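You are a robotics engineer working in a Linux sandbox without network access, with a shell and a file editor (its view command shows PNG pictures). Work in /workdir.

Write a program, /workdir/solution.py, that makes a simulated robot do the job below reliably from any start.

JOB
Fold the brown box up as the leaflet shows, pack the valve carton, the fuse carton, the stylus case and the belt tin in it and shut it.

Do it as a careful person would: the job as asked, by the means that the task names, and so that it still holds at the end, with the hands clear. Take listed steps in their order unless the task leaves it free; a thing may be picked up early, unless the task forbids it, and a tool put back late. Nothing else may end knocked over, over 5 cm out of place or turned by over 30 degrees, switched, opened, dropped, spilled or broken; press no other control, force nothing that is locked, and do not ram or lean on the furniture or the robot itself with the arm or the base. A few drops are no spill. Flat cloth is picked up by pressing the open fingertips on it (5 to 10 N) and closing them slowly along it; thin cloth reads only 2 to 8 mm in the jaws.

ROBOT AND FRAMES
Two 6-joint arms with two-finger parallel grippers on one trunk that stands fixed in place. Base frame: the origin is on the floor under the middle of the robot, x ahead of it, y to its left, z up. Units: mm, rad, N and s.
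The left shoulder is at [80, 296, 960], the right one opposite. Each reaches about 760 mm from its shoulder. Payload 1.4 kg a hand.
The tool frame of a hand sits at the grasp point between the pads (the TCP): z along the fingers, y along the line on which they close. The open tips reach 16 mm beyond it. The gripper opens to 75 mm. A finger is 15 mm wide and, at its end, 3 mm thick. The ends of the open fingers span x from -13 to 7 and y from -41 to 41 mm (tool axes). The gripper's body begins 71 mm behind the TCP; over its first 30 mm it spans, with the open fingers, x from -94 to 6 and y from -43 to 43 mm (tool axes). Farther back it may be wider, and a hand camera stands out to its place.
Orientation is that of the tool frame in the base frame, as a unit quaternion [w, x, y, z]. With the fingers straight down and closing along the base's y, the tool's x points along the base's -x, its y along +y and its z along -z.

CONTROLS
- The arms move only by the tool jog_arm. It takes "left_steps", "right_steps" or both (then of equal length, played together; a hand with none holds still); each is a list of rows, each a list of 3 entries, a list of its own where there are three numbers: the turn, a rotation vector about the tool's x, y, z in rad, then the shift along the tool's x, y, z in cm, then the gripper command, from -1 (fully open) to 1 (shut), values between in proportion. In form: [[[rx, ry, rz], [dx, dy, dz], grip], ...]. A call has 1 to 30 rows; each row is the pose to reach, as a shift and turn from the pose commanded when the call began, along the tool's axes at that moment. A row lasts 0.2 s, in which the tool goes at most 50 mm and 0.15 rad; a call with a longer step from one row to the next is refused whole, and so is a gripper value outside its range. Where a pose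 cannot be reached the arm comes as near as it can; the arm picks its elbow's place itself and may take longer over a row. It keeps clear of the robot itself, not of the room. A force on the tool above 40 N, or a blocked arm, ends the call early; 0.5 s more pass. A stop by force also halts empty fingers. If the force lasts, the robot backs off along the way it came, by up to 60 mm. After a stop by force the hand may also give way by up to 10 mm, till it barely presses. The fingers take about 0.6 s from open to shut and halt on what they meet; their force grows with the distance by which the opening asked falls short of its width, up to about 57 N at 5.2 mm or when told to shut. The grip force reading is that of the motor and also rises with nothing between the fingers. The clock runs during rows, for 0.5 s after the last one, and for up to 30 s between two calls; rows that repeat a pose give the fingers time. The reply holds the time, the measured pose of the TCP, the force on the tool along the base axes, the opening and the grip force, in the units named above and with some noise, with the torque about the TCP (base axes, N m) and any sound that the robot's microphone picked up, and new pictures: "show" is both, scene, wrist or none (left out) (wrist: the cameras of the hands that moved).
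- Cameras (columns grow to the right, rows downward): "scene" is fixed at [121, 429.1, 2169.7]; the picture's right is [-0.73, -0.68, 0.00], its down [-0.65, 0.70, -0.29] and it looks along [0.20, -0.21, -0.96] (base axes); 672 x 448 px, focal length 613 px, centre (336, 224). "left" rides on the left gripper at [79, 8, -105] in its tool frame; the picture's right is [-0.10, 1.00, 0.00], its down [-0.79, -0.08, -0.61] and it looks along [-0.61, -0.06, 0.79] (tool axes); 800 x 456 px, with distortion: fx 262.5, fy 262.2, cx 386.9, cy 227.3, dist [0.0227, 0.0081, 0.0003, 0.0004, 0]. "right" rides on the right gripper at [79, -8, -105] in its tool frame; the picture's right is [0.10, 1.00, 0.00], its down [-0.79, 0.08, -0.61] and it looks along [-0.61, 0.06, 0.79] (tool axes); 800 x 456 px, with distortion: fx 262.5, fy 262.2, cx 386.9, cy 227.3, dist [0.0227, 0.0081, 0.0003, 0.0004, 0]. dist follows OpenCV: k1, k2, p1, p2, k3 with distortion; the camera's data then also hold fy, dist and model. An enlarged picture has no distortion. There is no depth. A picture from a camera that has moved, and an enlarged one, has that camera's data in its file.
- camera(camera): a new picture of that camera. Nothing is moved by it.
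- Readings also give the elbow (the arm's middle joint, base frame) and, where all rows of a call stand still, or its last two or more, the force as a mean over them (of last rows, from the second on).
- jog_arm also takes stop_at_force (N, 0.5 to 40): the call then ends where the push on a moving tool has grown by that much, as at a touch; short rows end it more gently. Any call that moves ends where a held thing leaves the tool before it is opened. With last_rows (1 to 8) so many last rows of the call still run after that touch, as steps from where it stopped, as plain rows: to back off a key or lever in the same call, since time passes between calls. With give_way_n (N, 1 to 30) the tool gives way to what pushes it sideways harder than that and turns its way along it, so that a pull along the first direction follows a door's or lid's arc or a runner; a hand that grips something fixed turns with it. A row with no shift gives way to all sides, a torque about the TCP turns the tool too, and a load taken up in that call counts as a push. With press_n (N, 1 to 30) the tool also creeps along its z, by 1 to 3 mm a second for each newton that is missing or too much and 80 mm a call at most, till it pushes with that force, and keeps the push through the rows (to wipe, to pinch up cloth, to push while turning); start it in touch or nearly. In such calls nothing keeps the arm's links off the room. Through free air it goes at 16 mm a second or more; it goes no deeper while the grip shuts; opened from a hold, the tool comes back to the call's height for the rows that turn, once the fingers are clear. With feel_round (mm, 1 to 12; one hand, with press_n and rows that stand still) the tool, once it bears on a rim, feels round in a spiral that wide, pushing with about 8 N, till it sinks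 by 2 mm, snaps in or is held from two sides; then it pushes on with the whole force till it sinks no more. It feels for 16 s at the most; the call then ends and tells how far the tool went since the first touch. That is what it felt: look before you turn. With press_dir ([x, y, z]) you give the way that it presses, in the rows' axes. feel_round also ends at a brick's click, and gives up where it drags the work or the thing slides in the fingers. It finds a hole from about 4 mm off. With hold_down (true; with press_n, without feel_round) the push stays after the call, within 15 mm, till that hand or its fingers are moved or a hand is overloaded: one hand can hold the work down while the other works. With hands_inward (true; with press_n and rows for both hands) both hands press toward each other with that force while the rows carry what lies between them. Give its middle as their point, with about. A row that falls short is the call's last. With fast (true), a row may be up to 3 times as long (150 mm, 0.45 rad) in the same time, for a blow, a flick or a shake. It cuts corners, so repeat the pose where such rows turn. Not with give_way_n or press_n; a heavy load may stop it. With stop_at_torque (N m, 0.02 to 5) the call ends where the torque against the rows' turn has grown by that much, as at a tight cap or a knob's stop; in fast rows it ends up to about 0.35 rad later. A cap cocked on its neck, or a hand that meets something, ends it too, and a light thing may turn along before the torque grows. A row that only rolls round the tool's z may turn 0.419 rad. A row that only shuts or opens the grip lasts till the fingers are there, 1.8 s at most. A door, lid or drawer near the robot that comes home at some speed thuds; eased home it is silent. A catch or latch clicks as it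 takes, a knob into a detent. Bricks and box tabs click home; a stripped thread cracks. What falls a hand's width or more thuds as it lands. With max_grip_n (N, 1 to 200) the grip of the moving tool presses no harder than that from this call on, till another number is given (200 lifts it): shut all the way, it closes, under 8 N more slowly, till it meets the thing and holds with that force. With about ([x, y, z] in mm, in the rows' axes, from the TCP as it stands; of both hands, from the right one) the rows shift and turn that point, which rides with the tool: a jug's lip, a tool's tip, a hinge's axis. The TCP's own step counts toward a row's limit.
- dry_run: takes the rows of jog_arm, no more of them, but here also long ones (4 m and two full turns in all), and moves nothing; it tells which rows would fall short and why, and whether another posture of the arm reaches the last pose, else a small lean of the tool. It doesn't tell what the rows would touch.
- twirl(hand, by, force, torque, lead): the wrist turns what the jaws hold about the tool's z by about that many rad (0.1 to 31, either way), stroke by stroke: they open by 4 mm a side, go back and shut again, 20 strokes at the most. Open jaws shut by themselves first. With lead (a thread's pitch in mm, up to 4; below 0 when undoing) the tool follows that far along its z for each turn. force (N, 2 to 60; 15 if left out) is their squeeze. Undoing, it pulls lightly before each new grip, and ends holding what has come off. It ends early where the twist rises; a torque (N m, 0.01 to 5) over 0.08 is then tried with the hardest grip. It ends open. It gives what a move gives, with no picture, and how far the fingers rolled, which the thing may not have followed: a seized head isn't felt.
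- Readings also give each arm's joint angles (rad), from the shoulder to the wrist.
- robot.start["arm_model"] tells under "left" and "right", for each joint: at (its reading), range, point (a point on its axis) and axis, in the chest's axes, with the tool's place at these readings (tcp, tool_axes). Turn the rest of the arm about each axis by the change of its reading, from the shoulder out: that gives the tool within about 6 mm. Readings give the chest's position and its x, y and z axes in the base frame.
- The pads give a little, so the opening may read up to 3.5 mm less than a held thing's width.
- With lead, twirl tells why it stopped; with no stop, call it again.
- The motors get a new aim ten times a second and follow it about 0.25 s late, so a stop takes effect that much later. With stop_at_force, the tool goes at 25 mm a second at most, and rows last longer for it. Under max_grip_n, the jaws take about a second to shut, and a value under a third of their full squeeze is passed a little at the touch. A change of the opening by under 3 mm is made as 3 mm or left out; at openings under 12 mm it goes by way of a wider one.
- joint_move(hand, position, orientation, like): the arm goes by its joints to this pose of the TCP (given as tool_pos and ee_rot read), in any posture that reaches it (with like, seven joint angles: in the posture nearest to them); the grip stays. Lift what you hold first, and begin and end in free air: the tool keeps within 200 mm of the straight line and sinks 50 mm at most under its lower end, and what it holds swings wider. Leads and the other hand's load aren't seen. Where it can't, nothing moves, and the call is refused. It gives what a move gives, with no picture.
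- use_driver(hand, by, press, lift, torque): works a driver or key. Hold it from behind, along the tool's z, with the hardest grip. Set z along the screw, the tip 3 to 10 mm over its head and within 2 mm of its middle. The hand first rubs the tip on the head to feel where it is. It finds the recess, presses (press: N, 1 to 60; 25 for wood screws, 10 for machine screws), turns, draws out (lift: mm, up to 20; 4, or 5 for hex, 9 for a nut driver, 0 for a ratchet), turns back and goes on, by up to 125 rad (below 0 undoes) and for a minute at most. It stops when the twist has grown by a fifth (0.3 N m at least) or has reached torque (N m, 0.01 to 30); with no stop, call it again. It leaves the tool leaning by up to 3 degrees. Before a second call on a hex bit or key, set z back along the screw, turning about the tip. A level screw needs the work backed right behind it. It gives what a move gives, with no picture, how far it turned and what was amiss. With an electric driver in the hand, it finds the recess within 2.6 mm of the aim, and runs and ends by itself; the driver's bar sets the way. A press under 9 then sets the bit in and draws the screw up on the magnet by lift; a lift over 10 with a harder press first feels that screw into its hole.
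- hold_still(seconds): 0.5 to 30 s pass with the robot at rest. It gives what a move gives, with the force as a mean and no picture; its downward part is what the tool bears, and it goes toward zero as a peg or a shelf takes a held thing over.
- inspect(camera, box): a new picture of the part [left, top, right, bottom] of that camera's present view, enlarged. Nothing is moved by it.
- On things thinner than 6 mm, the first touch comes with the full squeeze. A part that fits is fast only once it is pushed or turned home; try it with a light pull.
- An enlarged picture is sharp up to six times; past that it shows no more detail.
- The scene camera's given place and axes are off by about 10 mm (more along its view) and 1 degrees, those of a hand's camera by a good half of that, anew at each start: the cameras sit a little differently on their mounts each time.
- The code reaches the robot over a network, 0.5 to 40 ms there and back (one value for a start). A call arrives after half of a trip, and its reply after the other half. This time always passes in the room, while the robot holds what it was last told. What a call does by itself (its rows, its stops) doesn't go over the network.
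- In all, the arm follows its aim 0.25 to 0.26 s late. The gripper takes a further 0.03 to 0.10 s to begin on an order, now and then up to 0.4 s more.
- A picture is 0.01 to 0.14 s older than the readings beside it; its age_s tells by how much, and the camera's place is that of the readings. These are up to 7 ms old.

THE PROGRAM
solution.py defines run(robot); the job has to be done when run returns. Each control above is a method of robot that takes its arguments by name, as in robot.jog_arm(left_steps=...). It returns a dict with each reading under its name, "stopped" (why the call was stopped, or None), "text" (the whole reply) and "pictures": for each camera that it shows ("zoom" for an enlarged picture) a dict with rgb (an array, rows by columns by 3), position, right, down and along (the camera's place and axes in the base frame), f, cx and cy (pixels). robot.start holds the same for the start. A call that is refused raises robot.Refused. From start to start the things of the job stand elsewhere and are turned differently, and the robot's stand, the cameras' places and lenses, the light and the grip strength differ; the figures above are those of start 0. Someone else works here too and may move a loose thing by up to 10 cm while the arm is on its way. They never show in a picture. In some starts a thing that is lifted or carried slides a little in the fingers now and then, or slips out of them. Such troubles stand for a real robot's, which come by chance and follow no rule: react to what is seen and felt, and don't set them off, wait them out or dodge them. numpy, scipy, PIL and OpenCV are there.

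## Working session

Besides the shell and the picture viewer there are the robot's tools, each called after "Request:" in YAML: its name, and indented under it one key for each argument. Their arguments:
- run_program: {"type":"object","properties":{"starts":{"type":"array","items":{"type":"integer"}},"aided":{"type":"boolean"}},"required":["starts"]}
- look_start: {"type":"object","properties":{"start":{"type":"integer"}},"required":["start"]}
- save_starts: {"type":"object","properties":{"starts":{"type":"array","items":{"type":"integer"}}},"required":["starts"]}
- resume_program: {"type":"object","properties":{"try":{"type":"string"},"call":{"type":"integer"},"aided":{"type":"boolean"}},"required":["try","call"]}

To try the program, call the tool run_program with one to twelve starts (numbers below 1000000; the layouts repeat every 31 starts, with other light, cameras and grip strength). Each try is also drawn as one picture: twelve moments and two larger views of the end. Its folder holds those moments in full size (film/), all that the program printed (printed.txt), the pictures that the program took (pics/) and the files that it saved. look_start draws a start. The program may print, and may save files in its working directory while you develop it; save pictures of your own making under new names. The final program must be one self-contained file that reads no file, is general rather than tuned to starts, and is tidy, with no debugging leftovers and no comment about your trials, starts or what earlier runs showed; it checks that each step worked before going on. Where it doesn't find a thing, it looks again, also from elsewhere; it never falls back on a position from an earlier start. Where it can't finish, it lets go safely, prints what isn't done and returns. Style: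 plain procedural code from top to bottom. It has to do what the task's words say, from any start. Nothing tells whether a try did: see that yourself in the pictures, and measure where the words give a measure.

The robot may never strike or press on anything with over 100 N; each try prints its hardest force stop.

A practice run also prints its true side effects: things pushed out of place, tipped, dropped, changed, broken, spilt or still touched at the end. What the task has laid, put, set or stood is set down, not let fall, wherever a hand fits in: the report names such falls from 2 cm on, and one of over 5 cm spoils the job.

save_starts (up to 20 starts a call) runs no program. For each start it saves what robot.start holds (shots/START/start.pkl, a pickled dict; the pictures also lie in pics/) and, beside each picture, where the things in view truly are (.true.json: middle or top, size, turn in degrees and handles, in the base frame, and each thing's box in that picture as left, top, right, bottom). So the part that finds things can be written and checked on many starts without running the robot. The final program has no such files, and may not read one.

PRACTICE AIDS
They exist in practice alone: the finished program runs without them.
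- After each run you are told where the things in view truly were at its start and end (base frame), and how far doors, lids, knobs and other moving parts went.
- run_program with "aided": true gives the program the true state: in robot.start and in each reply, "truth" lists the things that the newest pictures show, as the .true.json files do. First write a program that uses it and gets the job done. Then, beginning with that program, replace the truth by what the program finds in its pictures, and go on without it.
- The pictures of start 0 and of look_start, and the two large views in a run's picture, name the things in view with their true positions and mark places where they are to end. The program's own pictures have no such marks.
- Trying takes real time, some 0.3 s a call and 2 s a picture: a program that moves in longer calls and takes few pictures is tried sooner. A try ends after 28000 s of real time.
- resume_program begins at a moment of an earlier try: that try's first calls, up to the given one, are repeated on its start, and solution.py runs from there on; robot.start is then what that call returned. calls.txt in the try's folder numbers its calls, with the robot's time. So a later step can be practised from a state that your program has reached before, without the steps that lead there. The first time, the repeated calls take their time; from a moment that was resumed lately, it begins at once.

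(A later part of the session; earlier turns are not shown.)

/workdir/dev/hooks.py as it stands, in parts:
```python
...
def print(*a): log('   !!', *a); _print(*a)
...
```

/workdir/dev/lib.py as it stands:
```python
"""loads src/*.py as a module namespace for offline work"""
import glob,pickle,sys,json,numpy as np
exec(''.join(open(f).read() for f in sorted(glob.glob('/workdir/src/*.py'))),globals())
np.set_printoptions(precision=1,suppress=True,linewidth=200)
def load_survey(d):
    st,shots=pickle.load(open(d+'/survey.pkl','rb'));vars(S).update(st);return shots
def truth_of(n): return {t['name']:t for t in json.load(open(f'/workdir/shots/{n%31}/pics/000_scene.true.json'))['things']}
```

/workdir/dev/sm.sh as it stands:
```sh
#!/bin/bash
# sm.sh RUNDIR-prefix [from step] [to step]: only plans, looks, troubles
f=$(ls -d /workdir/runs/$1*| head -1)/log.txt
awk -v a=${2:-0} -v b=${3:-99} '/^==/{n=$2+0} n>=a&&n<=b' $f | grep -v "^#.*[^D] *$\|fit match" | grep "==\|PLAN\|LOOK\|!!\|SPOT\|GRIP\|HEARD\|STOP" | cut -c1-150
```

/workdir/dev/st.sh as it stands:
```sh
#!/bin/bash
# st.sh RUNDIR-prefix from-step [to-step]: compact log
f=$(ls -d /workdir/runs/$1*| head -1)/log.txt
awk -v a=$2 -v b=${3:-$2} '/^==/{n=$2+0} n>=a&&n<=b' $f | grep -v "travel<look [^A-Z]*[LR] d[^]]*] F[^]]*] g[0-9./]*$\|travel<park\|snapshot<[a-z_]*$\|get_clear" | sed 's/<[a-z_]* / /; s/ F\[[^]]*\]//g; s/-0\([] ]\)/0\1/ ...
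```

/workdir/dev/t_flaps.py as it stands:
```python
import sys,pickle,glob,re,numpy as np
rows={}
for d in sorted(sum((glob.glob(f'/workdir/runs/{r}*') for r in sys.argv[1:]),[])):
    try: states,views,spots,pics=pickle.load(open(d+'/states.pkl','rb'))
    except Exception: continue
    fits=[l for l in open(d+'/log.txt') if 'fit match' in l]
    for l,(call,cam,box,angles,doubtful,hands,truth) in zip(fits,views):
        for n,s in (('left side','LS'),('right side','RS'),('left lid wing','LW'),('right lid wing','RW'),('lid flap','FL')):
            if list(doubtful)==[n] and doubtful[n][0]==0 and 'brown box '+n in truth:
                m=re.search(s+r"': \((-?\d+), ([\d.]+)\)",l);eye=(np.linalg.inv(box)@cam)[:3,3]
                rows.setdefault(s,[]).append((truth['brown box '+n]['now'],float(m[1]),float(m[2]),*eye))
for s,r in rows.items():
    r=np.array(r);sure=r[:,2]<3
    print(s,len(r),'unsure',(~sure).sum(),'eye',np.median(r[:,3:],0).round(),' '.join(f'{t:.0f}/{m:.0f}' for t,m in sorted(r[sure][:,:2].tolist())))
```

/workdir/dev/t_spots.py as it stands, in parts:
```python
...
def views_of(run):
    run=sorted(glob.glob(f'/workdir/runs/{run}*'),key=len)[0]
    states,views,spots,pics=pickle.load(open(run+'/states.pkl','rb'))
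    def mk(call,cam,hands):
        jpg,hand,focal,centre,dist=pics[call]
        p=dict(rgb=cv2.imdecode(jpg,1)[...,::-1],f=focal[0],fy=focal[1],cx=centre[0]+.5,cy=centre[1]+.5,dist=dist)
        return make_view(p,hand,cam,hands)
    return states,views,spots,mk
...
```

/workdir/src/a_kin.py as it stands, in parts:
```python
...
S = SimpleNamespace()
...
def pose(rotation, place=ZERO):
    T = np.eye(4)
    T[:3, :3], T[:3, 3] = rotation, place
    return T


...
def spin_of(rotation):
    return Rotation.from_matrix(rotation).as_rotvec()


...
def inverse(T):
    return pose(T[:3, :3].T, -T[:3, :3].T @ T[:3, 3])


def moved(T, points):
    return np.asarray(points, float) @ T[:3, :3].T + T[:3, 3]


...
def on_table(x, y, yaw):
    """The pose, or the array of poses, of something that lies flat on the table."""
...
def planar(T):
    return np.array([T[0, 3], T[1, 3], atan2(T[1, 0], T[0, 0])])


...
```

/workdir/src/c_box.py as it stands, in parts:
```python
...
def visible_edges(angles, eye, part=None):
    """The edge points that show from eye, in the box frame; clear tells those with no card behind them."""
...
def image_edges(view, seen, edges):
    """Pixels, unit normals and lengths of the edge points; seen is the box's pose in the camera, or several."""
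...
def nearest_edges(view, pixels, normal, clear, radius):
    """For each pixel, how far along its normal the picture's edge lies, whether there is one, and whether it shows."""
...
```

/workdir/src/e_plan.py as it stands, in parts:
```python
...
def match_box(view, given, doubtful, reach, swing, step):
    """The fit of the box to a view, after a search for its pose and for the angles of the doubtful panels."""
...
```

Request:
run_program:
  starts: [62,47,83,8007,12011,6]
  aided: true

```text
start 62: the program ran to its end; ended at 924 s after 367 calls; force stops 0; side effects: none; picture: runs/107_start62/film.png
truly, at the start (base frame, mm): brown box middle [519.0, 294.0, 741.0], turned 29.0 degrees; valve carton middle [431.0, -19.0, 762.0], turned -90.0 degrees; brown box inside top [519.0, 296.0, 743.0], turned 29.0 degrees; fuse carton middle [498.0, -51.0, 762.0], turned -105.0 degrees; stylus case middle [571.0, -24.0, 760.0], turned -84.0 degrees; belt tin middle [642.0, -61.0, 759.0], turned -96.0 degrees; brown box left side middle [414.0, 236.0, 741.0], turned to 0.0 degrees (shut 90.0, open 0.0); brown box left back ear middle [369.0, 317.0, 741.0], turned to 0.0 degrees (shut 90.0, open 0.0); brown box left front ear middle [460.0, 153.0, 741.0], turned to -0.0 degrees (shut 90.0, open 0.0); brown box left lid wing middle [334.0, 402.0, 741.0], turned to 0.0 degrees (shut 90.0, open 0.0); order board middle [544.0, -41.0, 745.0], turned -96.0 degrees; brown box back wall middle [474.0, 376.0, 741.0], turned to -0.0 degrees (shut 90.0, open 0.0); brown box lid middle [432.0, 453.0, 741.0], turned to -0.0 degrees (shut 90.0, open 0.0); brown box front wall middle [565.0, 213.0, 741.0], turned to -0.0 degrees (shut 90.0, open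 0.0); brown box wall top middle [578.0, 189.0, 741.0], turned to -0.0 degrees (shut 90.0, open 0.0); brown box inner wall middle [591.0, 165.0, 741.0], turned to -0.0 degrees (shut 90.0, open 0.0)
truly, at the end (base frame, mm): brown box middle [527.0, 203.0, 742.0], turned 39.0 degrees; valve carton middle [431.0, -19.0, 762.0], turned -90.0 degrees; brown box inside top [526.0, 204.0, 743.0], turned 39.0 degrees; fuse carton middle [498.0, -51.0, 762.0], turned -105.0 degrees; stylus case middle [571.0, -24.0, 760.0], turned -84.0 degrees; belt tin middle [642.0, -61.0, 759.0], turned -96.0 degrees; brown box lid flap middle [365.0, 401.0, 757.0], turned to 54.3 degrees (shut 90.0, open 0.0); brown box left lid wing middle [340.0, 287.0, 760.0], turned to 90.5 degrees (shut 90.0, open 0.0); brown box lid middle [413.0, 343.0, 742.0], turned to -0.0 degrees (shut 90.0, open 0.0); brown box right lid wing middle [481.0, 402.0, 759.0], turned to 95.8 degrees (shut 90.0, open 0.0); brown box left back ear middle [427.0, 213.0, 766.0], turned to 77.4 degrees (shut 90.0, open 0.0); brown box back wall middle [468.0, 275.0, 742.0], turned to -0.0 degrees (shut 90.0, open 0.0); brown box right back ear middle [537.0, 303.0, 766.0], turned to 77.2 degrees (shut 90.0, open 0.0); brown box left side middle [452.0, 141.0, 766.0], turned to 88.8 degrees (shut 90.0, open 0.0); brown box right side middle [602.0, 264.0, 766.0], turned to 88.8 degrees (shut 90.0, open 0.0)
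truly, parts that move: brown box left side turns from 90 (shut) to 0 (open) degrees: 0 at the start, 0 to 137.1 on the way, 88.8 at the end; brown box left back ear turns from 90 (shut) to 0 (open) degrees: 0 at the start, -2.7 to 139.6 on the way, 77.4 at the end; brown box left front ear turns from 90 (shut) to 0 (open) degrees: -0 at the start, -2.6 to 139.6 on the way, 89.6 at the end; brown box left lid wing turns from 90 (shut) to 0 (open) degrees: 0 at the start, 0 to 163.8 on the way, 90.5 at the end; brown box back wall turns from 90 (shut) to 0 (open) degrees: -0 at the start, -0.7 to 1 on the way, -0 at the end; brown box lid turns from 90 (shut) to 0 (open) degrees: -0 at the start, -0.7 to 2.1 on the way, -0 at the end; brown box front wall turns from 90 (shut) to 0 (open) degrees: -0 at the start, -3.2 to 91.2 on the way, 89.4 at the end; brown box wall top turns from 90 (shut) to 0 (open) degrees: -0 at the start, -0.1 to 96.3 on the way, 82.5 at the end
0:37 1:32 2:46 3:60 4:31 5:47 6:4 7:35 8:54 9:20 real 698s cpu 50s

start 47: the program ran to its end; ended at 936 s after 378 calls; force stops 2, the hardest at 40 N; side effects: none; picture: runs/107_start47/film.png
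truly, at the start (base frame, mm): brown box middle [441.0, 135.0, 741.0], turned 15.0 degrees; valve carton middle [369.0, -139.0, 762.0], turned -86.0 degrees; brown box inside top [440.0, 137.0, 743.0], turned 15.0 degrees; fuse carton middle [438.0, -166.0, 762.0], turned -101.0 degrees; stylus case middle [510.0, -134.0, 760.0], turned -80.0 degrees; belt tin middle [584.0, -167.0, 759.0], turned -92.0 degrees; brown box left side middle [324.0, 104.0, 741.0], turned to 0.0 degrees (shut 90.0, open 0.0); brown box left back ear middle [300.0, 193.0, 741.0], turned to 0.0 degrees (shut 90.0, open 0.0); brown box left front ear middle [349.0, 12.0, 741.0], turned to -0.0 degrees (shut 90.0, open 0.0); brown box back wall middle [416.0, 225.0, 741.0], turned to -0.0 degrees (shut 90.0, open 0.0); brown box left lid wing middle [286.0, 284.0, 741.0], turned to 0.0 degrees (shut 90.0, open 0.0); brown box front wall middle [465.0, 45.0, 741.0], turned to -0.0 degrees (shut 90.0, open 0.0); brown box wall top middle [472.0, 19.0, 741.0], turned to -0.0 degrees (shut 90.0, open 0.0); brown box lid middle [393.0, 310.0, 741.0], turned to -0.0 degrees (shut 90.0, open 0.0); brown box inner wall middle [479.0, -7.0, 741.0], turned to -0.0 degrees (shut 90.0, open 0.0); brown box right side middle [557.0, 167.0, 741.0], turned to 0.0 degrees (shut 90.0, open 0.0)
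truly, at the end (base frame, mm): brown box middle [357.0, 172.0, 742.0], turned -4.0 degrees; valve carton middle [369.0, -139.0, 762.0], turned -86.0 degrees; brown box inside top [357.0, 174.0, 743.0], turned -4.0 degrees; fuse carton middle [438.0, -166.0, 762.0], turned -101.0 degrees; stylus case middle [510.0, -134.0, 760.0], turned -80.0 degrees; belt tin middle [584.0, -167.0, 759.0], turned -92.0 degrees; brown box left lid wing middle [280.0, 363.0, 760.0], turned to 94.4 degrees (shut 90.0, open 0.0); brown box lid flap middle [375.0, 428.0, 758.0], turned to 54.5 degrees (shut 90.0, open 0.0); brown box lid middle [370.0, 353.0, 742.0], turned to 0.1 degrees (shut 90.0, open 0.0); brown box left back ear middle [291.0, 249.0, 766.0], turned to 77.7 degrees (shut 90.0, open 0.0); brown box back wall middle [363.0, 265.0, 741.0], turned to -0.0 degrees (shut 90.0, open 0.0); brown box right lid wing middle [460.0, 349.0, 760.0], turned to 94.3 degrees (shut 90.0, open 0.0); brown box left side middle [260.0, 179.0, 766.0], turned to 88.9 degrees (shut 90.0, open 0.0); brown box right back ear middle [432.0, 239.0, 766.0], turned to 77.2 degrees (shut 90.0, open 0.0); brown box wall top middle [352.0, 106.0, 790.0], turned to 84.0 degrees (shut 90.0, open 0.0); brown box inner wall middle [352.0, 110.0, 767.0], turned to 95.1 degrees (shut 90.0, open 0.0)
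truly, parts that move: brown box left side turns from 90 (shut) to 0 (open) degrees: 0 at the start, 0 to 136.5 on the way, 88.9 at the end; brown box left back ear turns from 90 (shut) to 0 (open) degrees: 0 at the start, -2.3 to 139.8 on the way, 77.7 at the end; brown box left front ear turns from 90 (shut) to 0 (open) degrees: -0 at the start, -2.3 to 139.4 on the way, 89.6 at the end; brown box back wall turns from 90 (shut) to 0 (open) degrees: -0 at the start, -0.6 to 1.9 on the way, -0 at the end; brown box left lid wing turns from 90 (shut) to 0 (open) degrees: 0 at the start, 0 to 170.1 on the way, 94.4 at the end; brown box front wall turns from 90 (shut) to 0 (open) degrees: -0 at the start, -4.9 to 91.3 on the way, 89.4 at the end; brown box wall top turns from 90 (shut) to 0 (open) degrees: -0 at the start, -0 to 97.2 on the way, 84 at the end; brown box lid turns from 90 (shut) to 0 (open) degrees: -0 at the start, -0.2 to 2.1 on the way, 0.1 at the end
While trying to fold the left side up: a move ended early: stopped in row 13 (left hand): the force on the tool passed its limit at 40 N (the readings are from after the stop); the commanded pose is now the measured one
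While trying to fold the left wing: a move ended early: stopped in row 4 (left hand): the force on the tool passed its limit at 40 N (the readings are from after the stop); the commanded pose is now the measured one
0:37 1:37 2:33 3:60 4:33 5:52 6:4 7:60 8:41 9:20 real 727s cpu 47s

start 83: the program ran to its end; ended at 961 s after 381 calls; force stops 1, the hardest at 40 N; side effects: none; picture: runs/107_start83/film.png
truly, at the start (base frame, mm): brown box middle [483.0, 174.0, 741.0], turned 13.0 degrees; valve carton middle [644.0, -190.0, 762.0], turned 106.0 degrees; brown box inside top [482.0, 176.0, 743.0], turned 13.0 degrees; fuse carton middle [571.0, -177.0, 762.0], turned 90.0 degrees; stylus case middle [508.0, -223.0, 760.0], turned 112.0 degrees; belt tin middle [429.0, -206.0, 759.0], turned 99.0 degrees; brown box left front ear middle [387.0, 54.0, 741.0], turned to -0.0 degrees (shut 90.0, open 0.0); brown box left side middle [365.0, 147.0, 741.0], turned to -0.0 degrees (shut 90.0, open 0.0); brown box left back ear middle [344.0, 237.0, 741.0], turned to 0.0 degrees (shut 90.0, open 0.0); brown box front wall middle [504.0, 84.0, 741.0], turned to -0.0 degrees (shut 90.0, open 0.0); brown box wall top middle [510.0, 57.0, 741.0], turned to -0.0 degrees (shut 90.0, open 0.0); brown box inner wall middle [516.0, 31.0, 741.0], turned to -0.0 degrees (shut 90.0, open 0.0); brown box left lid wing middle [333.0, 329.0, 741.0], turned to 0.0 degrees (shut 90.0, open 0.0); brown box back wall middle [461.0, 265.0, 741.0], turned to -0.0 degrees (shut 90.0, open 0.0); putty tin middle [620.0, -375.0, 757.0], turned -100.0 degrees; brown box lid middle [441.0, 351.0, 741.0], turned to -0.0 degrees (shut 90.0, open 0.0)
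truly, at the end (base frame, mm): brown box middle [540.0, 145.0, 742.0], turned 46.0 degrees; valve carton middle [644.0, -190.0, 762.0], turned 106.0 degrees; brown box inside top [538.0, 147.0, 743.0], turned 46.0 degrees; fuse carton middle [571.0, -177.0, 762.0], turned 90.0 degrees; stylus case middle [508.0, -223.0, 760.0], turned 112.0 degrees; belt tin middle [429.0, -206.0, 759.0], turned 99.0 degrees; brown box lid flap middle [355.0, 323.0, 758.0], turned to 54.5 degrees (shut 90.0, open 0.0); brown box right lid wing middle [470.0, 338.0, 759.0], turned to 95.6 degrees (shut 90.0, open 0.0); brown box left lid wing middle [343.0, 207.0, 760.0], turned to 89.9 degrees (shut 90.0, open 0.0); brown box lid middle [409.0, 271.0, 742.0], turned to -0.0 degrees (shut 90.0, open 0.0); brown box back wall middle [473.0, 210.0, 742.0], turned to -0.0 degrees (shut 90.0, open 0.0); brown box right back ear middle [537.0, 246.0, 766.0], turned to 77.4 degrees (shut 90.0, open 0.0); brown box left back ear middle [439.0, 144.0, 766.0], turned to 77.2 degrees (shut 90.0, open 0.0); order board middle [529.0, -199.0, 745.0], turned 99.0 degrees; putty tin middle [620.0, -375.0, 757.0], turned -100.0 degrees
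truly, parts that move: brown box left front ear turns from 90 (shut) to 0 (open) degrees: -0 at the start, -2.3 to 139.8 on the way, 89.6 at the end; brown box left side turns from 90 (shut) to 0 (open) degrees: -0 at the start, -0 to 136.7 on the way, 88.8 at the end; brown box left back ear turns from 90 (shut) to 0 (open) degrees: 0 at the start, -2.4 to 138.9 on the way, 77.2 at the end; brown box front wall turns from 90 (shut) to 0 (open) degrees: -0 at the start, -2.3 to 91.2 on the way, 89.5 at the end; brown box wall top turns from 90 (shut) to 0 (open) degrees: -0 at the start, -0.1 to 96.8 on the way, 81.6 at the end; brown box inner wall turns from 90 (shut) to 0 (open) degrees: -0 at the start, -0 to 102.2 on the way, 97.4 at the end; brown box left lid wing turns from 90 (shut) to 0 (open) degrees: 0 at the start, 0 to 167.1 on the way, 89.9 at the end; brown box back wall turns from 90 (shut) to 0 (open) degrees: -0 at the start, -0.7 to 1 on the way, -0 at the end
While trying to fold the left wing: a move ended early: stopped in row 4 (left hand): the force on the tool passed its limit at 40 N (the readings are from after the stop); the commanded pose is now the measured one
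0:37 1:33 2:53 3:51 4:30 5:48 6:4 7:58 8:45 9:21 real 761s cpu 53s

start 8007: the program ran to its end; ended at 1089 s after 392 calls; force stops 0; side effects: none; picture: runs/107_start8007/film.png
truly, at the start (base frame, mm): brown box middle [482.0, 141.0, 741.0], turned -2.0 degrees; valve carton middle [364.0, -198.0, 762.0], turned -78.0 degrees; brown box inside top [482.0, 143.0, 743.0], turned -2.0 degrees; fuse carton middle [436.0, -216.0, 762.0], turned -93.0 degrees; stylus case middle [502.0, -175.0, 760.0], turned -72.0 degrees; belt tin middle [580.0, -197.0, 759.0], turned -84.0 degrees; brown box left side middle [362.0, 145.0, 741.0], turned to 0.0 degrees (shut 90.0, open 0.0); brown box left front ear middle [359.0, 50.0, 741.0], turned to -0.0 degrees (shut 90.0, open 0.0); order board middle [479.0, -197.0, 745.0], turned -84.0 degrees; brown box left back ear middle [365.0, 238.0, 741.0], turned to 0.0 degrees (shut 90.0, open 0.0); brown box front wall middle [479.0, 48.0, 741.0], turned to -0.0 degrees (shut 90.0, open 0.0); brown box inner wall middle [478.0, -6.0, 741.0], turned to -0.0 degrees (shut 90.0, open 0.0); brown box wall top middle [478.0, 21.0, 741.0], turned to -0.0 degrees (shut 90.0, open 0.0); brown box back wall middle [485.0, 235.0, 741.0], turned to -0.0 degrees (shut 90.0, open 0.0); brown box left lid wing middle [378.0, 329.0, 741.0], turned to 0.0 degrees (shut 90.0, open 0.0); brown box lid middle [488.0, 323.0, 741.0], turned to -0.0 degrees (shut 90.0, open 0.0)
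truly, at the end (base frame, mm): brown box middle [346.0, 180.0, 742.0], turned -9.0 degrees; valve carton middle [364.0, -198.0, 762.0], turned -78.0 degrees; brown box inside top [346.0, 181.0, 743.0], turned -9.0 degrees; fuse carton middle [436.0, -216.0, 762.0], turned -93.0 degrees; stylus case middle [502.0, -175.0, 760.0], turned -72.0 degrees; belt tin middle [580.0, -197.0, 759.0], turned -84.0 degrees; brown box left lid wing middle [284.0, 375.0, 759.0], turned to 94.6 degrees (shut 90.0, open 0.0); brown box lid flap middle [384.0, 433.0, 757.0], turned to 54.0 degrees (shut 90.0, open 0.0); brown box left back ear middle [287.0, 261.0, 766.0], turned to 77.8 degrees (shut 90.0, open 0.0); brown box lid middle [373.0, 359.0, 741.0], turned to 0.0 degrees (shut 90.0, open 0.0); brown box back wall middle [360.0, 272.0, 742.0], turned to -0.0 degrees (shut 90.0, open 0.0); brown box left side middle [250.0, 194.0, 766.0], turned to 88.8 degrees (shut 90.0, open 0.0); brown box right lid wing middle [463.0, 348.0, 759.0], turned to 93.9 degrees (shut 90.0, open 0.0); brown box right back ear middle [426.0, 240.0, 766.0], turned to 77.4 degrees (shut 90.0, open 0.0); brown box wall top middle [336.0, 114.0, 790.0], turned to 82.1 degrees (shut 90.0, open 0.0); brown box inner wall middle [336.0, 118.0, 767.0], turned to 97.0 degrees (shut 90.0, open 0.0)
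truly, parts that move: brown box left side turns from 90 (shut) to 0 (open) degrees: 0 at the start, 0 to 137 on the way, 88.8 at the end; brown box left front ear turns from 90 (shut) to 0 (open) degrees: -0 at the start, -2.7 to 141.8 on the way, 89.6 at the end; brown box left back ear turns from 90 (shut) to 0 (open) degrees: 0 at the start, -2.6 to 139.3 on the way, 77.8 at the end; brown box front wall turns from 90 (shut) to 0 (open) degrees: -0 at the start, -6 to 91.4 on the way, 89.4 at the end; brown box inner wall turns from 90 (shut) to 0 (open) degrees: -0 at the start, -0 to 106.1 on the way, 97 at the end; brown box wall top turns from 90 (shut) to 0 (open) degrees: -0 at the start, -0.1 to 97.6 on the way, 82.1 at the end; brown box back wall turns from 90 (shut) to 0 (open) degrees: -0 at the start, -0.7 to 1.7 on the way, -0 at the end; brown box left lid wing turns from 90 (shut) to 0 (open) degrees: 0 at the start, 0 to 169.9 on the way, 94.6 at the end
While trying to fold the ears in: the left hand met something on its way to the right back ear
0:39 1:27 2:25 3:68 4:26 5:51 6:4 7:82 8:49 9:20 real 961s cpu 214s

start 12011: the program ran to its end; ended at 949 s after 379 calls; force stops 0; side effects: none; picture: runs/107_start12011/film.png
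truly, at the start (base frame, mm): brown box middle [387.0, 265.0, 741.0], turned -10.0 degrees; valve carton middle [322.0, -25.0, 762.0], turned -101.0 degrees; brown box inside top [387.0, 267.0, 743.0], turned -10.0 degrees; fuse carton middle [382.0, -69.0, 762.0], turned -116.0 degrees; stylus case middle [459.0, -56.0, 760.0], turned -95.0 degrees; belt tin middle [522.0, -106.0, 759.0], turned -107.0 degrees; brown box front wall middle [370.0, 173.0, 741.0], turned to -0.0 degrees (shut 90.0, open 0.0); brown box wall top middle [365.0, 146.0, 741.0], turned to -0.0 degrees (shut 90.0, open 0.0); brown box inner wall middle [361.0, 120.0, 741.0], turned to -0.0 degrees (shut 90.0, open 0.0); brown box left side middle [268.0, 286.0, 741.0], turned to 0.0 degrees (shut 90.0, open 0.0); brown box back wall middle [404.0, 357.0, 741.0], turned to -0.0 degrees (shut 90.0, open 0.0); brown box left front ear middle [251.0, 193.0, 741.0], turned to -0.0 degrees (shut 90.0, open 0.0); brown box right side middle [506.0, 243.0, 741.0], turned to 0.0 degrees (shut 90.0, open 0.0); brown box right front ear middle [489.0, 150.0, 741.0], turned to -0.0 degrees (shut 90.0, open 0.0); brown box left back ear middle [285.0, 378.0, 741.0], turned to 0.0 degrees (shut 90.0, open 0.0); brown box right back ear middle [522.0, 335.0, 741.0], turned to 0.0 degrees (shut 90.0, open 0.0)
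truly, at the end (base frame, mm): brown box middle [327.0, 182.0, 741.0], turned -11.0 degrees; valve carton middle [322.0, -25.0, 762.0], turned -101.0 degrees; brown box inside top [328.0, 184.0, 743.0], turned -11.0 degrees; fuse carton middle [382.0, -69.0, 762.0], turned -116.0 degrees; stylus case middle [459.0, -56.0, 760.0], turned -95.0 degrees; belt tin middle [522.0, -106.0, 759.0], turned -107.0 degrees; brown box left lid wing middle [272.0, 380.0, 760.0], turned to 93.1 degrees (shut 90.0, open 0.0); brown box lid flap middle [375.0, 434.0, 758.0], turned to 54.3 degrees (shut 90.0, open 0.0); brown box left back ear middle [271.0, 266.0, 766.0], turned to 77.0 degrees (shut 90.0, open 0.0); brown box lid middle [361.0, 360.0, 742.0], turned to 0.1 degrees (shut 90.0, open 0.0); brown box back wall middle [345.0, 274.0, 741.0], turned to 0.0 degrees (shut 90.0, open 0.0); brown box right lid wing middle [451.0, 346.0, 760.0], turned to 95.0 degrees (shut 90.0, open 0.0); brown box left side middle [232.0, 200.0, 766.0], turned to 88.8 degrees (shut 90.0, open 0.0); brown box right back ear middle [410.0, 239.0, 766.0], turned to 77.6 degrees (shut 90.0, open 0.0); brown box wall top middle [315.0, 117.0, 790.0], turned to 82.9 degrees (shut 90.0, open 0.0); brown box inner wall middle [316.0, 121.0, 767.0], turned to 96.2 degrees (shut 90.0, open 0.0)
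truly, parts that move: brown box front wall turns from 90 (shut) to 0 (open) degrees: -0 at the start, -4 to 91.3 on the way, 89.4 at the end; brown box wall top turns from 90 (shut) to 0 (open) degrees: -0 at the start, -0.1 to 98 on the way, 82.9 at the end; brown box inner wall turns from 90 (shut) to 0 (open) degrees: -0 at the start, -0 to 105.7 on the way, 96.2 at the end; brown box left side turns from 90 (shut) to 0 (open) degrees: 0 at the start, 0 to 136.7 on the way, 88.8 at the end; brown box back wall turns from 90 (shut) to 0 (open) degrees: -0 at the start, -0.9 to 1.8 on the way, 0 at the end; brown box left front ear turns from 90 (shut) to 0 (open) degrees: -0 at the start, -2.3 to 140.3 on the way, 89.6 at the end; brown box right side turns from 90 (shut) to 0 (open) degrees: 0 at the start, 0 to 137 on the way, 88.8 at the end; brown box right front ear turns from 90 (shut) to 0 (open) degrees: -0 at the start, -2.7 to 138.6 on the way, 89.6 at the end
0:37 1:47 2:32 3:59 4:32 5:49 6:4 7:43 8:55 9:20 real 738s cpu 57s

start 6: the program ran to its end; ended at 1147 s after 434 calls; force stops 2, the hardest at 40 N; side effects: none; picture: runs/107_start6/film.png
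truly, at the start (base frame, mm): brown box middle [475.0, 269.0, 741.0], turned -13.0 degrees; valve carton middle [328.0, -46.0, 762.0], turned -86.0 degrees; brown box inside top [475.0, 271.0, 743.0], turned -13.0 degrees; fuse carton middle [397.0, -74.0, 762.0], turned -101.0 degrees; stylus case middle [469.0, -42.0, 760.0], turned -80.0 degrees; belt tin middle [542.0, -75.0, 759.0], turned -92.0 degrees; brown box left side middle [357.0, 297.0, 741.0], turned to 0.0 degrees (shut 90.0, open 0.0); brown box left front ear middle [336.0, 204.0, 741.0], turned to -0.0 degrees (shut 90.0, open 0.0); brown box left back ear middle [379.0, 387.0, 741.0], turned to 0.0 degrees (shut 90.0, open 0.0); brown box front wall middle [454.0, 178.0, 741.0], turned to -0.0 degrees (shut 90.0, open 0.0); brown box wall top middle [448.0, 152.0, 741.0], turned to -0.0 degrees (shut 90.0, open 0.0); brown box back wall middle [496.0, 360.0, 741.0], turned to -0.0 degrees (shut 90.0, open 0.0); brown box inner wall middle [441.0, 126.0, 741.0], turned to -0.0 degrees (shut 90.0, open 0.0); brown box left lid wing middle [409.0, 474.0, 741.0], turned to 0.0 degrees (shut 90.0, open 0.0); brown box lid middle [516.0, 446.0, 741.0], turned to -0.0 degrees (shut 90.0, open 0.0); brown box right side middle [592.0, 242.0, 741.0], turned to 0.0 degrees (shut 90.0, open 0.0)
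truly, at the end (base frame, mm): brown box middle [331.0, 207.0, 742.0], turned -11.0 degrees; valve carton middle [328.0, -46.0, 762.0], turned -86.0 degrees; brown box inside top [331.0, 209.0, 743.0], turned -11.0 degrees; fuse carton middle [397.0, -74.0, 762.0], turned -101.0 degrees; stylus case middle [469.0, -42.0, 760.0], turned -80.0 degrees; belt tin middle [542.0, -75.0, 759.0], turned -92.0 degrees; brown box left lid wing middle [276.0, 405.0, 759.0], turned to 93.7 degrees (shut 90.0, open 0.0); brown box left back ear middle [275.0, 290.0, 766.0], turned to 78.3 degrees (shut 90.0, open 0.0); brown box lid flap middle [379.0, 459.0, 758.0], turned to 54.5 degrees (shut 90.0, open 0.0); brown box lid middle [365.0, 385.0, 742.0], turned to 0.0 degrees (shut 90.0, open 0.0); brown box back wall middle [348.0, 299.0, 742.0], turned to -0.0 degrees (shut 90.0, open 0.0); brown box left side middle [235.0, 225.0, 766.0], turned to 88.8 degrees (shut 90.0, open 0.0); brown box right lid wing middle [455.0, 371.0, 760.0], turned to 91.4 degrees (shut 90.0, open 0.0); brown box right back ear middle [414.0, 265.0, 766.0], turned to 74.9 degrees (shut 90.0, open 0.0); brown box wall top middle [318.0, 142.0, 790.0], turned to 82.4 degrees (shut 90.0, open 0.0); brown box inner wall middle [319.0, 146.0, 767.0], turned to 96.7 degrees (shut 90.0, open 0.0)
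truly, parts that move: brown box left side turns from 90 (shut) to 0 (open) degrees: 0 at the start, 0 to 137.4 on the way, 88.8 at the end; brown box left front ear turns from 90 (shut) to 0 (open) degrees: -0 at the start, -2.9 to 139.4 on the way, 89.6 at the end; brown box left back ear turns from 90 (shut) to 0 (open) degrees: 0 at the start, -3 to 140.8 on the way, 78.3 at the end; brown box front wall turns from 90 (shut) to 0 (open) degrees: -0 at the start, -4 to 91.3 on the way, 89.4 at the end; brown box wall top turns from 90 (shut) to 0 (open) degrees: -0 at the start, -0.2 to 97.2 on the way, 82.4 at the end; brown box back wall turns from 90 (shut) to 0 (open) degrees: -0 at the start, -0.7 to 2 on the way, -0 at the end; brown box inner wall turns from 90 (shut) to 0 (open) degrees: -0 at the start, -0 to 105.8 on the way, 96.7 at the end; brown box left lid wing turns from 90 (shut) to 0 (open) degrees: 0 at the start, 0 to 168.7 on the way, 93.7 at the end
While trying to fold the left side up: a move ended early: stopped in row 2 (left hand): the force on the tool passed its limit at 40 N (the readings are from after the stop); the commanded pose is now the measured one
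While trying to fold the right side up: a move ended early: stopped in row 5 (left hand): the force on the tool passed its limit at 40 N (the readings are from after the stop); the commanded pose is now the measured one
0:37 1:47 2:90 3:60 4:33 5:48 6:4 7:44 8:50 9:20 real 862s cpu 59s
```

```bash
cd /workdir; python3 dev/t_flaps.py 107; grep -h -B1 "g[0-9.]*/\([0-9]\|1[0-3]\) *$" runs/107*/log.txt | grep -A1 "clamp" | head -0; for f in runs/107*/log.txt; do grep -A1 "set_jaws<clamp.*/\([0-9]\|1[0-3]\)\( \|$\)" $f | sed 's/F\[[^]]*\] //' | tr '\n' '|' | cut -c1-400; echo; done; dev/sm.sh 107_start8007 7 7 | cut -c1-150; dev/st.sh 107_start6/ 2 | head -70
```

```text
LS 10 unsure 0 eye [-193.  -10.  267.] 10/9 14/15 21/21 21/22 22/23 23/25 23/25 24/25 28/28 29/29
RS 17 unsure 2 eye [126. -90. 267.] 7/7 8/7 11/15 14/14 15/16 17/18 19/20 20/20 22/22 22/23 23/23 28/28 28/29 29/29 32/32
LW 43 unsure 29 eye [-178.  147.  352.] 14/16 22/26 26/20 26/34 26/34 26/75 26/79 26/84 28/29 28/29 29/31 33/35 48/51 48/72
RW 10 unsure 0 eye [122.  91. 264.] 11/14 14/17 20/22 22/25 24/27 24/25 24/26 24/28 26/29 29/31
FL 6 unsure 0 eye [-36. 328. 265.] 25/26 25/26 27/29 28/29 30/31 31/36

#61 set_jaws<clamp L d[2 -1 2] g2.9/11|#62 set_jaws<clamp L d[2 -2 2] g2.1/55|

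#71 set_jaws<clamp L d[4 -1 2] g3.0/10|#72 set_jaws<clamp L d[4 -0 3] g2.0/60|--|#341 set_jaws<clamp L d[3 1 3] g3.0/8|#342 set_jaws<clamp L d[3 1 3] g2.0/61|--|#387 set_jaws<clamp L d[-0 1 4] g2.6/12|#388 set_jaws<clamp L d[-1 1 4] g2.0/60|

#56 set_jaws<clamp L d[4 -2 3] g2.9/11|#57 set_jaws<clamp L d[4 -2 3] g2.1/57|--|#102 set_jaws<clamp L d[-3 0 2] g2.7/11|#103 set_jaws<clamp L d[-4 1 3] g2.1/57|

#53 set_jaws<clamp L d[4 -1 3] g3.4/10|#54 set_jaws<clamp L d[4 -1 3] g2.2/51 brown[488 138 742 -2 1] LS68|--|#79 set_jaws<clamp L d[-1 -0 2] g2.8/11|#80 set_jaws<clamp L d[-1 -0 2] g2.2/52|

#57 set_jaws<clamp L d[3 -1 2] g3.1/9|#58 set_jaws<clamp L d[4 -1 2] g2.2/57 LS68|--|#109 set_jaws<clamp L d[-4 2 0] g2.9/10|#110 set_jaws<clamp L d[-5 2 2] g2.2/57|

== 7 fold the left wing
   PLAN [402 174 -10] margin 26 worth 0 270
   LOOK [405 176 -10] err [4 -6 -1] LW18/26
   PLAN [405 176 -10] margin 26 worth 0 270
   LOOK [401 174 -11] err [0 -6 -1]
   PLAN [401 174 -11] margin 26 worth 0 270
   PLAN [401 174 -11] margin 26 worth 0 
   LOOK [403 177 -11] err [-0 -5 -1]
   PLAN [403 177 -11] margin 26 worth 0 270
   LOOK [401 176 -10] err [1 -7 -1]awk: fatal: cannot open file `/workdir/runs/107_start6/calls.txt/log.txt' for reading: Not a directory
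```

```bash
cd /workdir; awk '/^== 7/,/^== 8/' runs/107_start8007/log.txt | grep "fit\|LOOK\|snapshot\|LW" | sed 's/ F\[[^]]*\]//; s/snapshot<look_from//' | tr '\n' ' ' | sed 's/  */ /g; s/fit match/m/g; s/support/s/g; s/doubt/d/g; s/LOOK/\nLOOK/g' | cut -c1-900; echo; for r in 62 47 83 12011 6; do awk '/^== 7/,/^== 8/' runs/107_start$r/log.txt | grep "fit.*LW" | sed 's/  */ /g; s/fit match/m/g; s/support/s/g; s/doubt/d/g' | tr '\n' ' '; echo; done; cat dev/t_angle.py
```

```text
#247 pry<raise_flap L d[-4 -0 -3] g66.3/14 LW2 #248 pry<raise_flap L d[-8 -1 -0] g74.7/0 LW26 #251 m 0.38 s 73 d 0.5 {'LW': (18, 10.0)} m 0.40 s 76 d 0.6 {'LW': (18, 9.2)} #253 m 0.30 s 55 d 0.8 {'LW': (18, 9.5)} m 0.27 s 40 d 4.1 {'LW': (84, 1.3)} #255 m 0.33 s 68 d 0.6 {'LW': (18, 6.0)} m 0.32 s 61 d 0.7 {'LW': (20, 2.9)} #257 m 0.19 s 22 d 1.4 {'LW': (18, 9.8)} m 0.09 s 8 d 4.4 {'LW': (18, 9.6)} #259 m 0.39 s 61 d 1.1 {'LW': (18, 9.9)} m 0.35 s 56 d 1.2 {'LW': (18, 9.3)} #261 m 0.31 s 66 d 0.8 {'LW': (18, 8.9)} m 0.35 s 75 d 0.8 {'LW': (34, 2.9)} #263 m 0.40 s 59 d 0.6 {'LW': (18, 9.0)} m 0.26 s 43 d 0.8 {'LW': (18, 8.4)} #265 m 0.18 s 36 d 1.3 {'LW': (18, 3.8)} m 0.38 s 82 d 0.6 {'LW': (18, 9.9)} #267 m 0.01 s 1 d 2.2 {'LW': (18, 10.0)} m 0.00 s 0 d 10.0 {'LW': (18, 10.0)} #269 m 0.13 s 27 d 1.3 {'LW': (18, 5.0)} m 0.22 s 40 d 1.1 {'LW': (75, 1.8)} #271 m 0.01 s 2 d 1.6 {'LW': (18, 1
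LOOK [405 176 -10] err [4 -6 -1] LW18/26 #286 pry<raise_flap L d[-6 -1 -2] g56.1/11 LW30 #287 pry<raise_flap L d[-16 -1 1] g74.4/0 brown[401 180 742 -10 0] LW48 #290 m 0.39 s 70 d 0.8 {'LW': (72, 1.5)} m 0.54 s 106 d 0.4 {'LW': (51, 0.8)} 
LOOK [401 174 -11] err [0 -6 -1] #292 fold_flap<flatten_wing L d[1 1 2] g1.9/51 brown[406 182 742 -10 0] LW69 #294 fold_flap<flatten_wing L d[2 0 1] g1.9/50 LW71 #295 fold_flap<flatten_wing L d[3 -0 4] g1.9/51 LW126 #296 fold_flap<flatten_wing L d[-0 -1 2] g1.9/51 brown[402 180 742 -10 0] LW71 #297 set_jaws<let_go L d[-1 -2 1] g30.1/0 LW65 #300 m 0.43 s 83 d 0.6 {'LW': (79, 0.8)} m 0.50 s 98 d 0.5 {'LW': (66, 0.8)} #302 m 0.42 s 72 d 0.7 {'LW': (64, 1.3)} m 0.38 s 66 d 0.7 {'LW': (64, 1.3)} #304 m 0.34 s 70 d 0.7 {'LW': (78, 0.8)} m 0.40 s 82 d 0.6 {'LW': (66, 0.8)} #306 m 0.39 s 45 d 0.5 {'LW': (67, 1.1)} m 0.10 s 5 d 6.8 {'LW': (61, 8.6)} #308 m 0.56 s 85 d 0.8 {'LW': (66, 1.0)} 
LOOK [403 177 -11] err [-0 -5 -1] #312 flatten_wing L d[-18 -1 -2] g29.1/0 LW162 #313 flatten_wing L d[-9 -0 -1] g71.3/0 LW84 #315 flatten_wing L d[-15 -1 -3] g28.8/0 LW167 #316 flatten_wing L d[-7 -0 -1] g71.6/0 LW91 #318 flatten_wing L d[-15 -1 -3] g28.5/0 brown[400 181 742 -9 0] LW170 #319 flatten_wing L d[-7 0 -1] g71.6/0 LW95 #322 m 0.56 s 108 d 0.5 {'LW': (92, 0.8)} 
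LOOK [401 176 -10] err [1 -7 -1] 

 m 0.70 s 138 d 0.3 {'LW': (29, 0.9)}  m 0.68 s 131 d 0.4 {'LW': (66, 0.7)}  m 0.70 s 135 d 0.4 {'LW': (88, 0.8)} 
 m 0.74 s 154 d 0.3 {'LW': (4, 3.0)}  m 0.76 s 162 d 0.3 {'LW': (26, 1.1)}  m 0.68 s 142 d 0.4 {'LW': (74, 0.8)}  m 0.73 s 153 d 0.3 {'LW': (84, 0.9)}  m 0.80 s 167 d 0.3 {'LW': (92, 0.9)} 
 m 0.83 s 156 d 0.2 {'LW': (16, 1.3)}  m 0.80 s 152 d 0.3 {'LW': (35, 0.8)}  m 0.89 s 168 d 0.4 {'LW': (66, 0.6)}  m 0.81 s 153 d 0.3 {'LW': (88, 0.8)} 
 m 0.87 s 180 d 0.2 {'LW': (31, 0.9)}  m 0.89 s 178 d 0.3 {'LW': (65, 0.7)}  m 0.88 s 153 d 0.3 {'LW': (91, 0.9)} 
 m 0.79 s 134 d 0.3 {'LW': (29, 0.9)}  m 0.80 s 133 d 0.3 {'LW': (66, 0.7)}  m 0.79 s 132 d 0.3 {'LW': (92, 0.9)} 
"""t_angle.py RUN NAME call... : pictures at those calls, with the score over the flap's angle"""
import sys
RUN,NAME,calls=sys.argv[1],sys.argv[2],[int(c) for c in sys.argv[3:]]
exec(open('/workdir/dev/t_spots.py').read().replace("__name__=='__main__'","False"))
name=NAME;states,views,spots,mk=views_of(RUN);tiles=[];done=set()
for call,cam,box,angles,doubtful,hands,truth in views:
    if call not in calls or call in done: continue
    done.add(call);view=mk(call,cam,hands);S.box=box
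    fit=match_box(view,angles,doubtful,16,4,4)
    seen,eye=inverse(view.pose)@fit.box,moved(inverse(fit.box),view.pose[:3,3])
    tries=np.arange(0,111,5);sc=[edge_score(view,seen,visible_edges({**angles,name:a},eye,name),1.5) for a in tries]
    print(call,'eye',eye.round(),'fit',round(fit.angles[name]),'true',truth.get('brown box '+name,{}).get('now'),' '.join(f'{s:.0f}' for s in sc))
    im=view.rgb.astype('u1')[...,::-1].copy();im=cv2.resize(im,None,fx=2,fy=2,interpolation=cv2.INTER_CUBIC)
    e=visible_edges(fit.angles,eye);p=project(view,moved(seen,e.point))
    for q,c in zip(p,e.clear): cv2.circle(im,tuple(np.rint(2*q+0.5).astype(int)),1,(0,255,0) if c else (255,0,0),-1)
    c=2*project(view,moved(seen,PANELS[name].crease*[1,0,1]+[0,PANELS[name].outline[:,1].mean(),0])).astype(int)
    im=cv2.copyMakeBorder(im,200,200,200,200,cv2.BORDER_CONSTANT)[c[1]+50:c[1]+350,c[0]:c[0]+400]
    cv2.putText(im,str(call),(5,18),0,0.6,(0,255,255),1);tiles.append(im)
while len(tiles)%3: tiles.append(tiles[0]*0)
cv2.imwrite('/tmp/m.png',np.vstack([np.hstack(tiles[i:i+3]) for i in range(0,len(tiles),3)]))
```

```bash
cd /workdir; cat > dev/t_over.py <<'E'
"""t_over.py RUN call... : whole pictures with the fitted outline; red where the picture does not agree"""
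import sys
RUN,calls=sys.argv[1],[int(c) for c in sys.argv[2:]]
exec(open('/workdir/dev/t_spots.py').read().replace("__name__=='__main__'","False"))
states,views,spots,mk=views_of(RUN);tiles=[];done=set()
for call,cam,box,angles,doubtful,hands,truth in views:
    if call not in calls or call in done: continue
    done.add(call);view=mk(call,cam,hands);S.box=box
    fit=match_box(view,angles,doubtful,16,4,4)
    seen,eye=inverse(view.pose)@fit.box,moved(inverse(fit.box),view.pose[:3,3])
    print(call,'eye',eye.round(),'match',round(fit.match,2),fit.support,{n:round(fit.angles[n]) for n in doubtful},'tilt',np.degrees(spin_of(on_table(*planar(fit.box))[:3,:3].T@fit.box[:3,:3])).round(1),fit.box[2,3].round(1))
    im=view.rgb.astype('u1')[...,::-1].copy();im=cv2.resize(im,None,fx=2,fy=2,interpolation=cv2.INTER_CUBIC)
    e=visible_edges(fit.angles,eye);p,n,l=image_edges(view,seen,e);off,found,shows=nearest_edges(view,p,n,e.clear,3)
    for q,c,o,f,s in zip(p,e.clear,off,found,shows):
        if c and s: cv2.circle(im,tuple(np.rint(2*q+0.5).astype(int)),1,(0,255,0) if f and abs(o)<1.3 else (0,0,255),-1)
    im=im[:640,400:1200];cv2.putText(im,str(call),(5,18),0,0.6,(0,255,255),1);tiles.append(im)
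while len(tiles)%2: tiles.append(tiles[0]*0)
cv2.imwrite('/tmp/m.png',np.vstack([np.hstack(tiles[i:i+2]) for i in range(0,len(tiles),2)]))
E
python3 dev/t_over.py 107_start8007 251 255; grep -h "fit match" runs/107_start8007/log.txt | awk '{printf "%s ",$3}' | cut -c1-700
```

```text
251 eye [-168.  148.  260.] match 0.31 60 {'left lid wing': 18} tilt [ 0.6  0.1 -0. ] 737.6
255 eye [-159.  151.  274.] match 0.3 61 {'left lid wing': 18} tilt [ 1.3 -1.2  0. ] 740.0
0.72 0.51 0.80 0.68 0.47 0.44 0.43 0.45 0.58 0.49 0.55 0.52 0.50 0.62 0.51 0.17 0.24 0.38 0.40 0.30 0.27 0.33 0.32 0.19 0.09 0.39 0.35 0.31 0.35 0.40 0.26 0.18 0.38 0.01 0.00 0.13 0.22 0.01 0.42 0.03 0.13 0.05 0.37 0.09 0.43 0.08 0.29 0.04 0.62 0.39 0.37 0.39 0.54 0.43 0.50 0.42 0.38 0.34 0.40 0.39 0.10 0.56 0.56 0.49 0.46 0.66 0.51 0.51 0.59 0.63 0.59 
```

View /tmp/m.png

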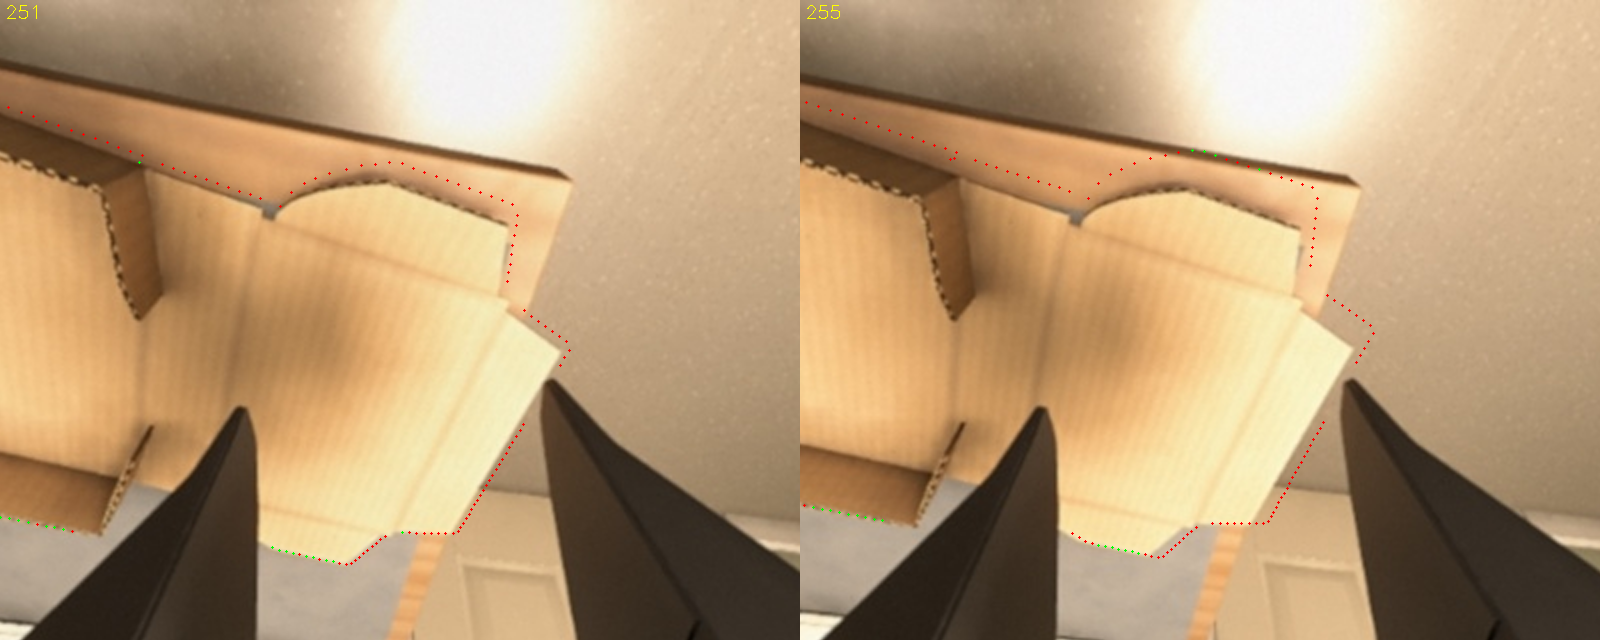

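```bash
cd /workdir; sed -n '/^def visible_edges/,/^def edge_score/p' src/c_box.py; grep -n "shades" src/*.py | cut -c1-170; sed -n '/^def view_of/,/^def /p' src/*.py; sed -n '1,/^if __name__/p' dev/t_spots.py
```

```text
def visible_edges(angles, eye, part=None):
    """The edge points that show from eye, in the box frame; clear tells those with no card behind them."""
    frames = panel_frames(angles)
    fold = np.array([90] + [angles[name] for name in NAMES[1:]])[EDGES.crease]
    pick = (fold > 25) & (CARRIES[NAMES.index(part)][EDGES.panel] if part else True)
    panel, on_crease, fold = EDGES.panel[pick], EDGES.crease[pick] > 0, fold[pick]
    R = frames[panel, :3, :3]
    point = np.einsum('nij,nj->ni', R, EDGES.point[pick]) + frames[panel, :3, 3]
    way, face = np.einsum('nij,nj->ni', R, EDGES.way[pick]), R[:, :, 2]
    outward, sight = np.cross(way, face), unit(eye - point)
    facing, cut_shows = (sight * face).sum(1), (sight * outward).sum(1) > 0
    inner = on_crease & (facing > 0)
    layer = np.where(inner, 1, np.sign(facing) * np.where(cut_shows, -1, 1))
    away = outward * np.maximum(abs(facing), 0.05)[:, None] + face * (0.1 * layer)[:, None]
    point = point + HALF_CARD * (face * layer[:, None] - outward * (inner * np.minimum(fold / 90, 2))[:, None])
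    hidden = rays_meet_card(frames, eye, point, panel)[0]
    backed = rays_meet_card(frames, eye, point + 5 * outward * on_crease[:, None], panel)[1]
    keep = ~hidden & (point[:, 2] > -1)
    return SimpleNamespace(point=point[keep], way=way[keep], away=away[keep], panel=panel[keep], frames=frames,
                           clear=(~backed & ~inner)[keep], crease=on_crease[keep])


def project(view, points):
    """The pixels of points given in the camera's frame; points out of its field land outside the picture."""
    depth = np.maximum(points[..., 2], 1.0)
    x, y = np.clip(points[..., 0] / depth, -3, 3), np.clip(points[..., 1] / depth, -3, 3)
    k1, k2, p1, p2, k3 = view.dist
    r = np.minimum(x * x + y * y, 4)
    grow = 1 + r * (k1 + r * (k2 + r * k3))
    x, y = x * grow + 2 * p1 * x * y + p2 * (r + 2 * x * x), y * grow + p1 * (r + 2 * y * y) + 2 * p2 * x * y
    return np.stack([x, y], -1) * view.focal + view.centre


def lookup(image, pixels):
    """The image's values at the nearest pixels, and 0 outside it."""
    column, row = np.rint(pixels[..., 0]).astype(int), np.rint(pixels[..., 1]).astype(int)
    inside = (column >= 0) & (column < image.shape[1]) & (row >= 0) & (row < image.shape[0])
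    values = image[np.where(inside, row, 0), np.where(inside, column, 0)]
    return values * inside.reshape(inside.shape + (1,) * (image.ndim - 2))


def make_view(picture, hand, camera, hands):
    """A picture with its camera's true pose and the mask of where no hand is; hands holds their poses and gaps."""
    rgb = picture['rgb'].astype('f4')
    view = SimpleNamespace(rgb=rgb, hand=hand, pose=camera, dist=picture.get('dist', np.zeros(5)), slopes={},
                           focal=np.array([picture['f'], picture.get('fy', picture['f'])]),
                           centre=np.array([picture['cx'], picture['cy']]) - 0.5)
    view.shades = np.dstack([rgb[..., 0] - 1.15 * rgb[..., 2], rgb.mean(2)])
    covered = np.zeros(rgb.shape[:2], 'u1')
    for name, (T, gap) in hands.items():
        parts = hand_parts(gap)[:3 if name == hand else 5]
        for corners in parts:
            points = moved(inverse(camera) @ T, corners)
            if points[:, 2].max() > 30:
                cv2.fillConvexPoly(covered, cv2.convexHull(np.rint(project(view, points)).astype('i4')), 1)
    covered[:2], covered[-2:], covered[:, :2], covered[:, -2:] = 1, 1, 1, 1
    view.room = cv2.distanceTransform(1 - covered, cv2.DIST_L2, 3)
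    return view


def slopes(view, blur):
    """The gradients of brownness and of brightness, each against the brightness round it, and the free mask."""
    if blur not in view.slopes:
        soft = cv2.GaussianBlur(view.shades, (0, 0), blur)
        down, right = np.gradient(soft, axis=(0, 1))
        scale = 2.5 * blur / (soft[..., 1:] + 15)
        free = (view.room > 4 + blur)[..., None]
        view.slopes[blur] = (np.dstack([right * scale, down * scale]) * free).astype('f4')
    return view.slopes[blur]


def image_edges(view, seen, edges):
    """Pixels, unit normals and lengths of the edge points; seen is the box's pose in the camera, or several."""
    R, place = np.swapaxes(seen[..., :3, :3], -1, -2), seen[..., None, :3, 3]
    pixels = project(view, edges.point @ R + place)
    along = project(view, (edges.point + edges.way) @ R + place) - pixels
    normal = unit(along[..., ::-1] * [1, -1])
    outward = project(view, (edges.point + edges.away) @ R + place) - pixels
    return pixels, normal * np.sign((normal * outward).sum(-1, keepdims=True)), np.linalg.norm(along, axis=-1)


def edge_score(view, seen, edges, blur):
src/c_box.py:151:    view.shades = np.dstack([rgb[..., 0] - 1.15 * rgb[..., 2], rgb.mean(2)])
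src/c_box.py:167:        soft = cv2.GaussianBlur(view.shades, (0, 0), blur)
src/c_box.py:226:    soft = cv2.GaussianBlur(view.shades, (0, 0), max(0.7, radius / 10))
def view_of(shot):
    hands = {name: (tips_at(name, shot.joints[name]), shot.gaps[name]) for name in HANDS}
    return make_view(shot.picture, shot.hand, camera_pose(shot, S.errors[shot.hand]), hands)


def fingertip_corners(shot, mount):
"""t_spots.py RUN... : replays the saved spot_thing calls; prints those that differ from the truth. SHOW=call draws one."""
exec(open('/workdir/dev/lib.py').read())
import os,zlib
def views_of(run):
    run=sorted(glob.glob(f'/workdir/runs/{run}*'),key=len)[0]
    states,views,spots,pics=pickle.load(open(run+'/states.pkl','rb'))
    def mk(call,cam,hands):
        jpg,hand,focal,centre,dist=pics[call]
        p=dict(rgb=cv2.imdecode(jpg,1)[...,::-1],f=focal[0],fy=focal[1],cx=centre[0]+.5,cy=centre[1]+.5,dist=dist)
        return make_view(p,hand,cam,hands)
    return states,views,spots,mk
if __name__=='__main__':
```

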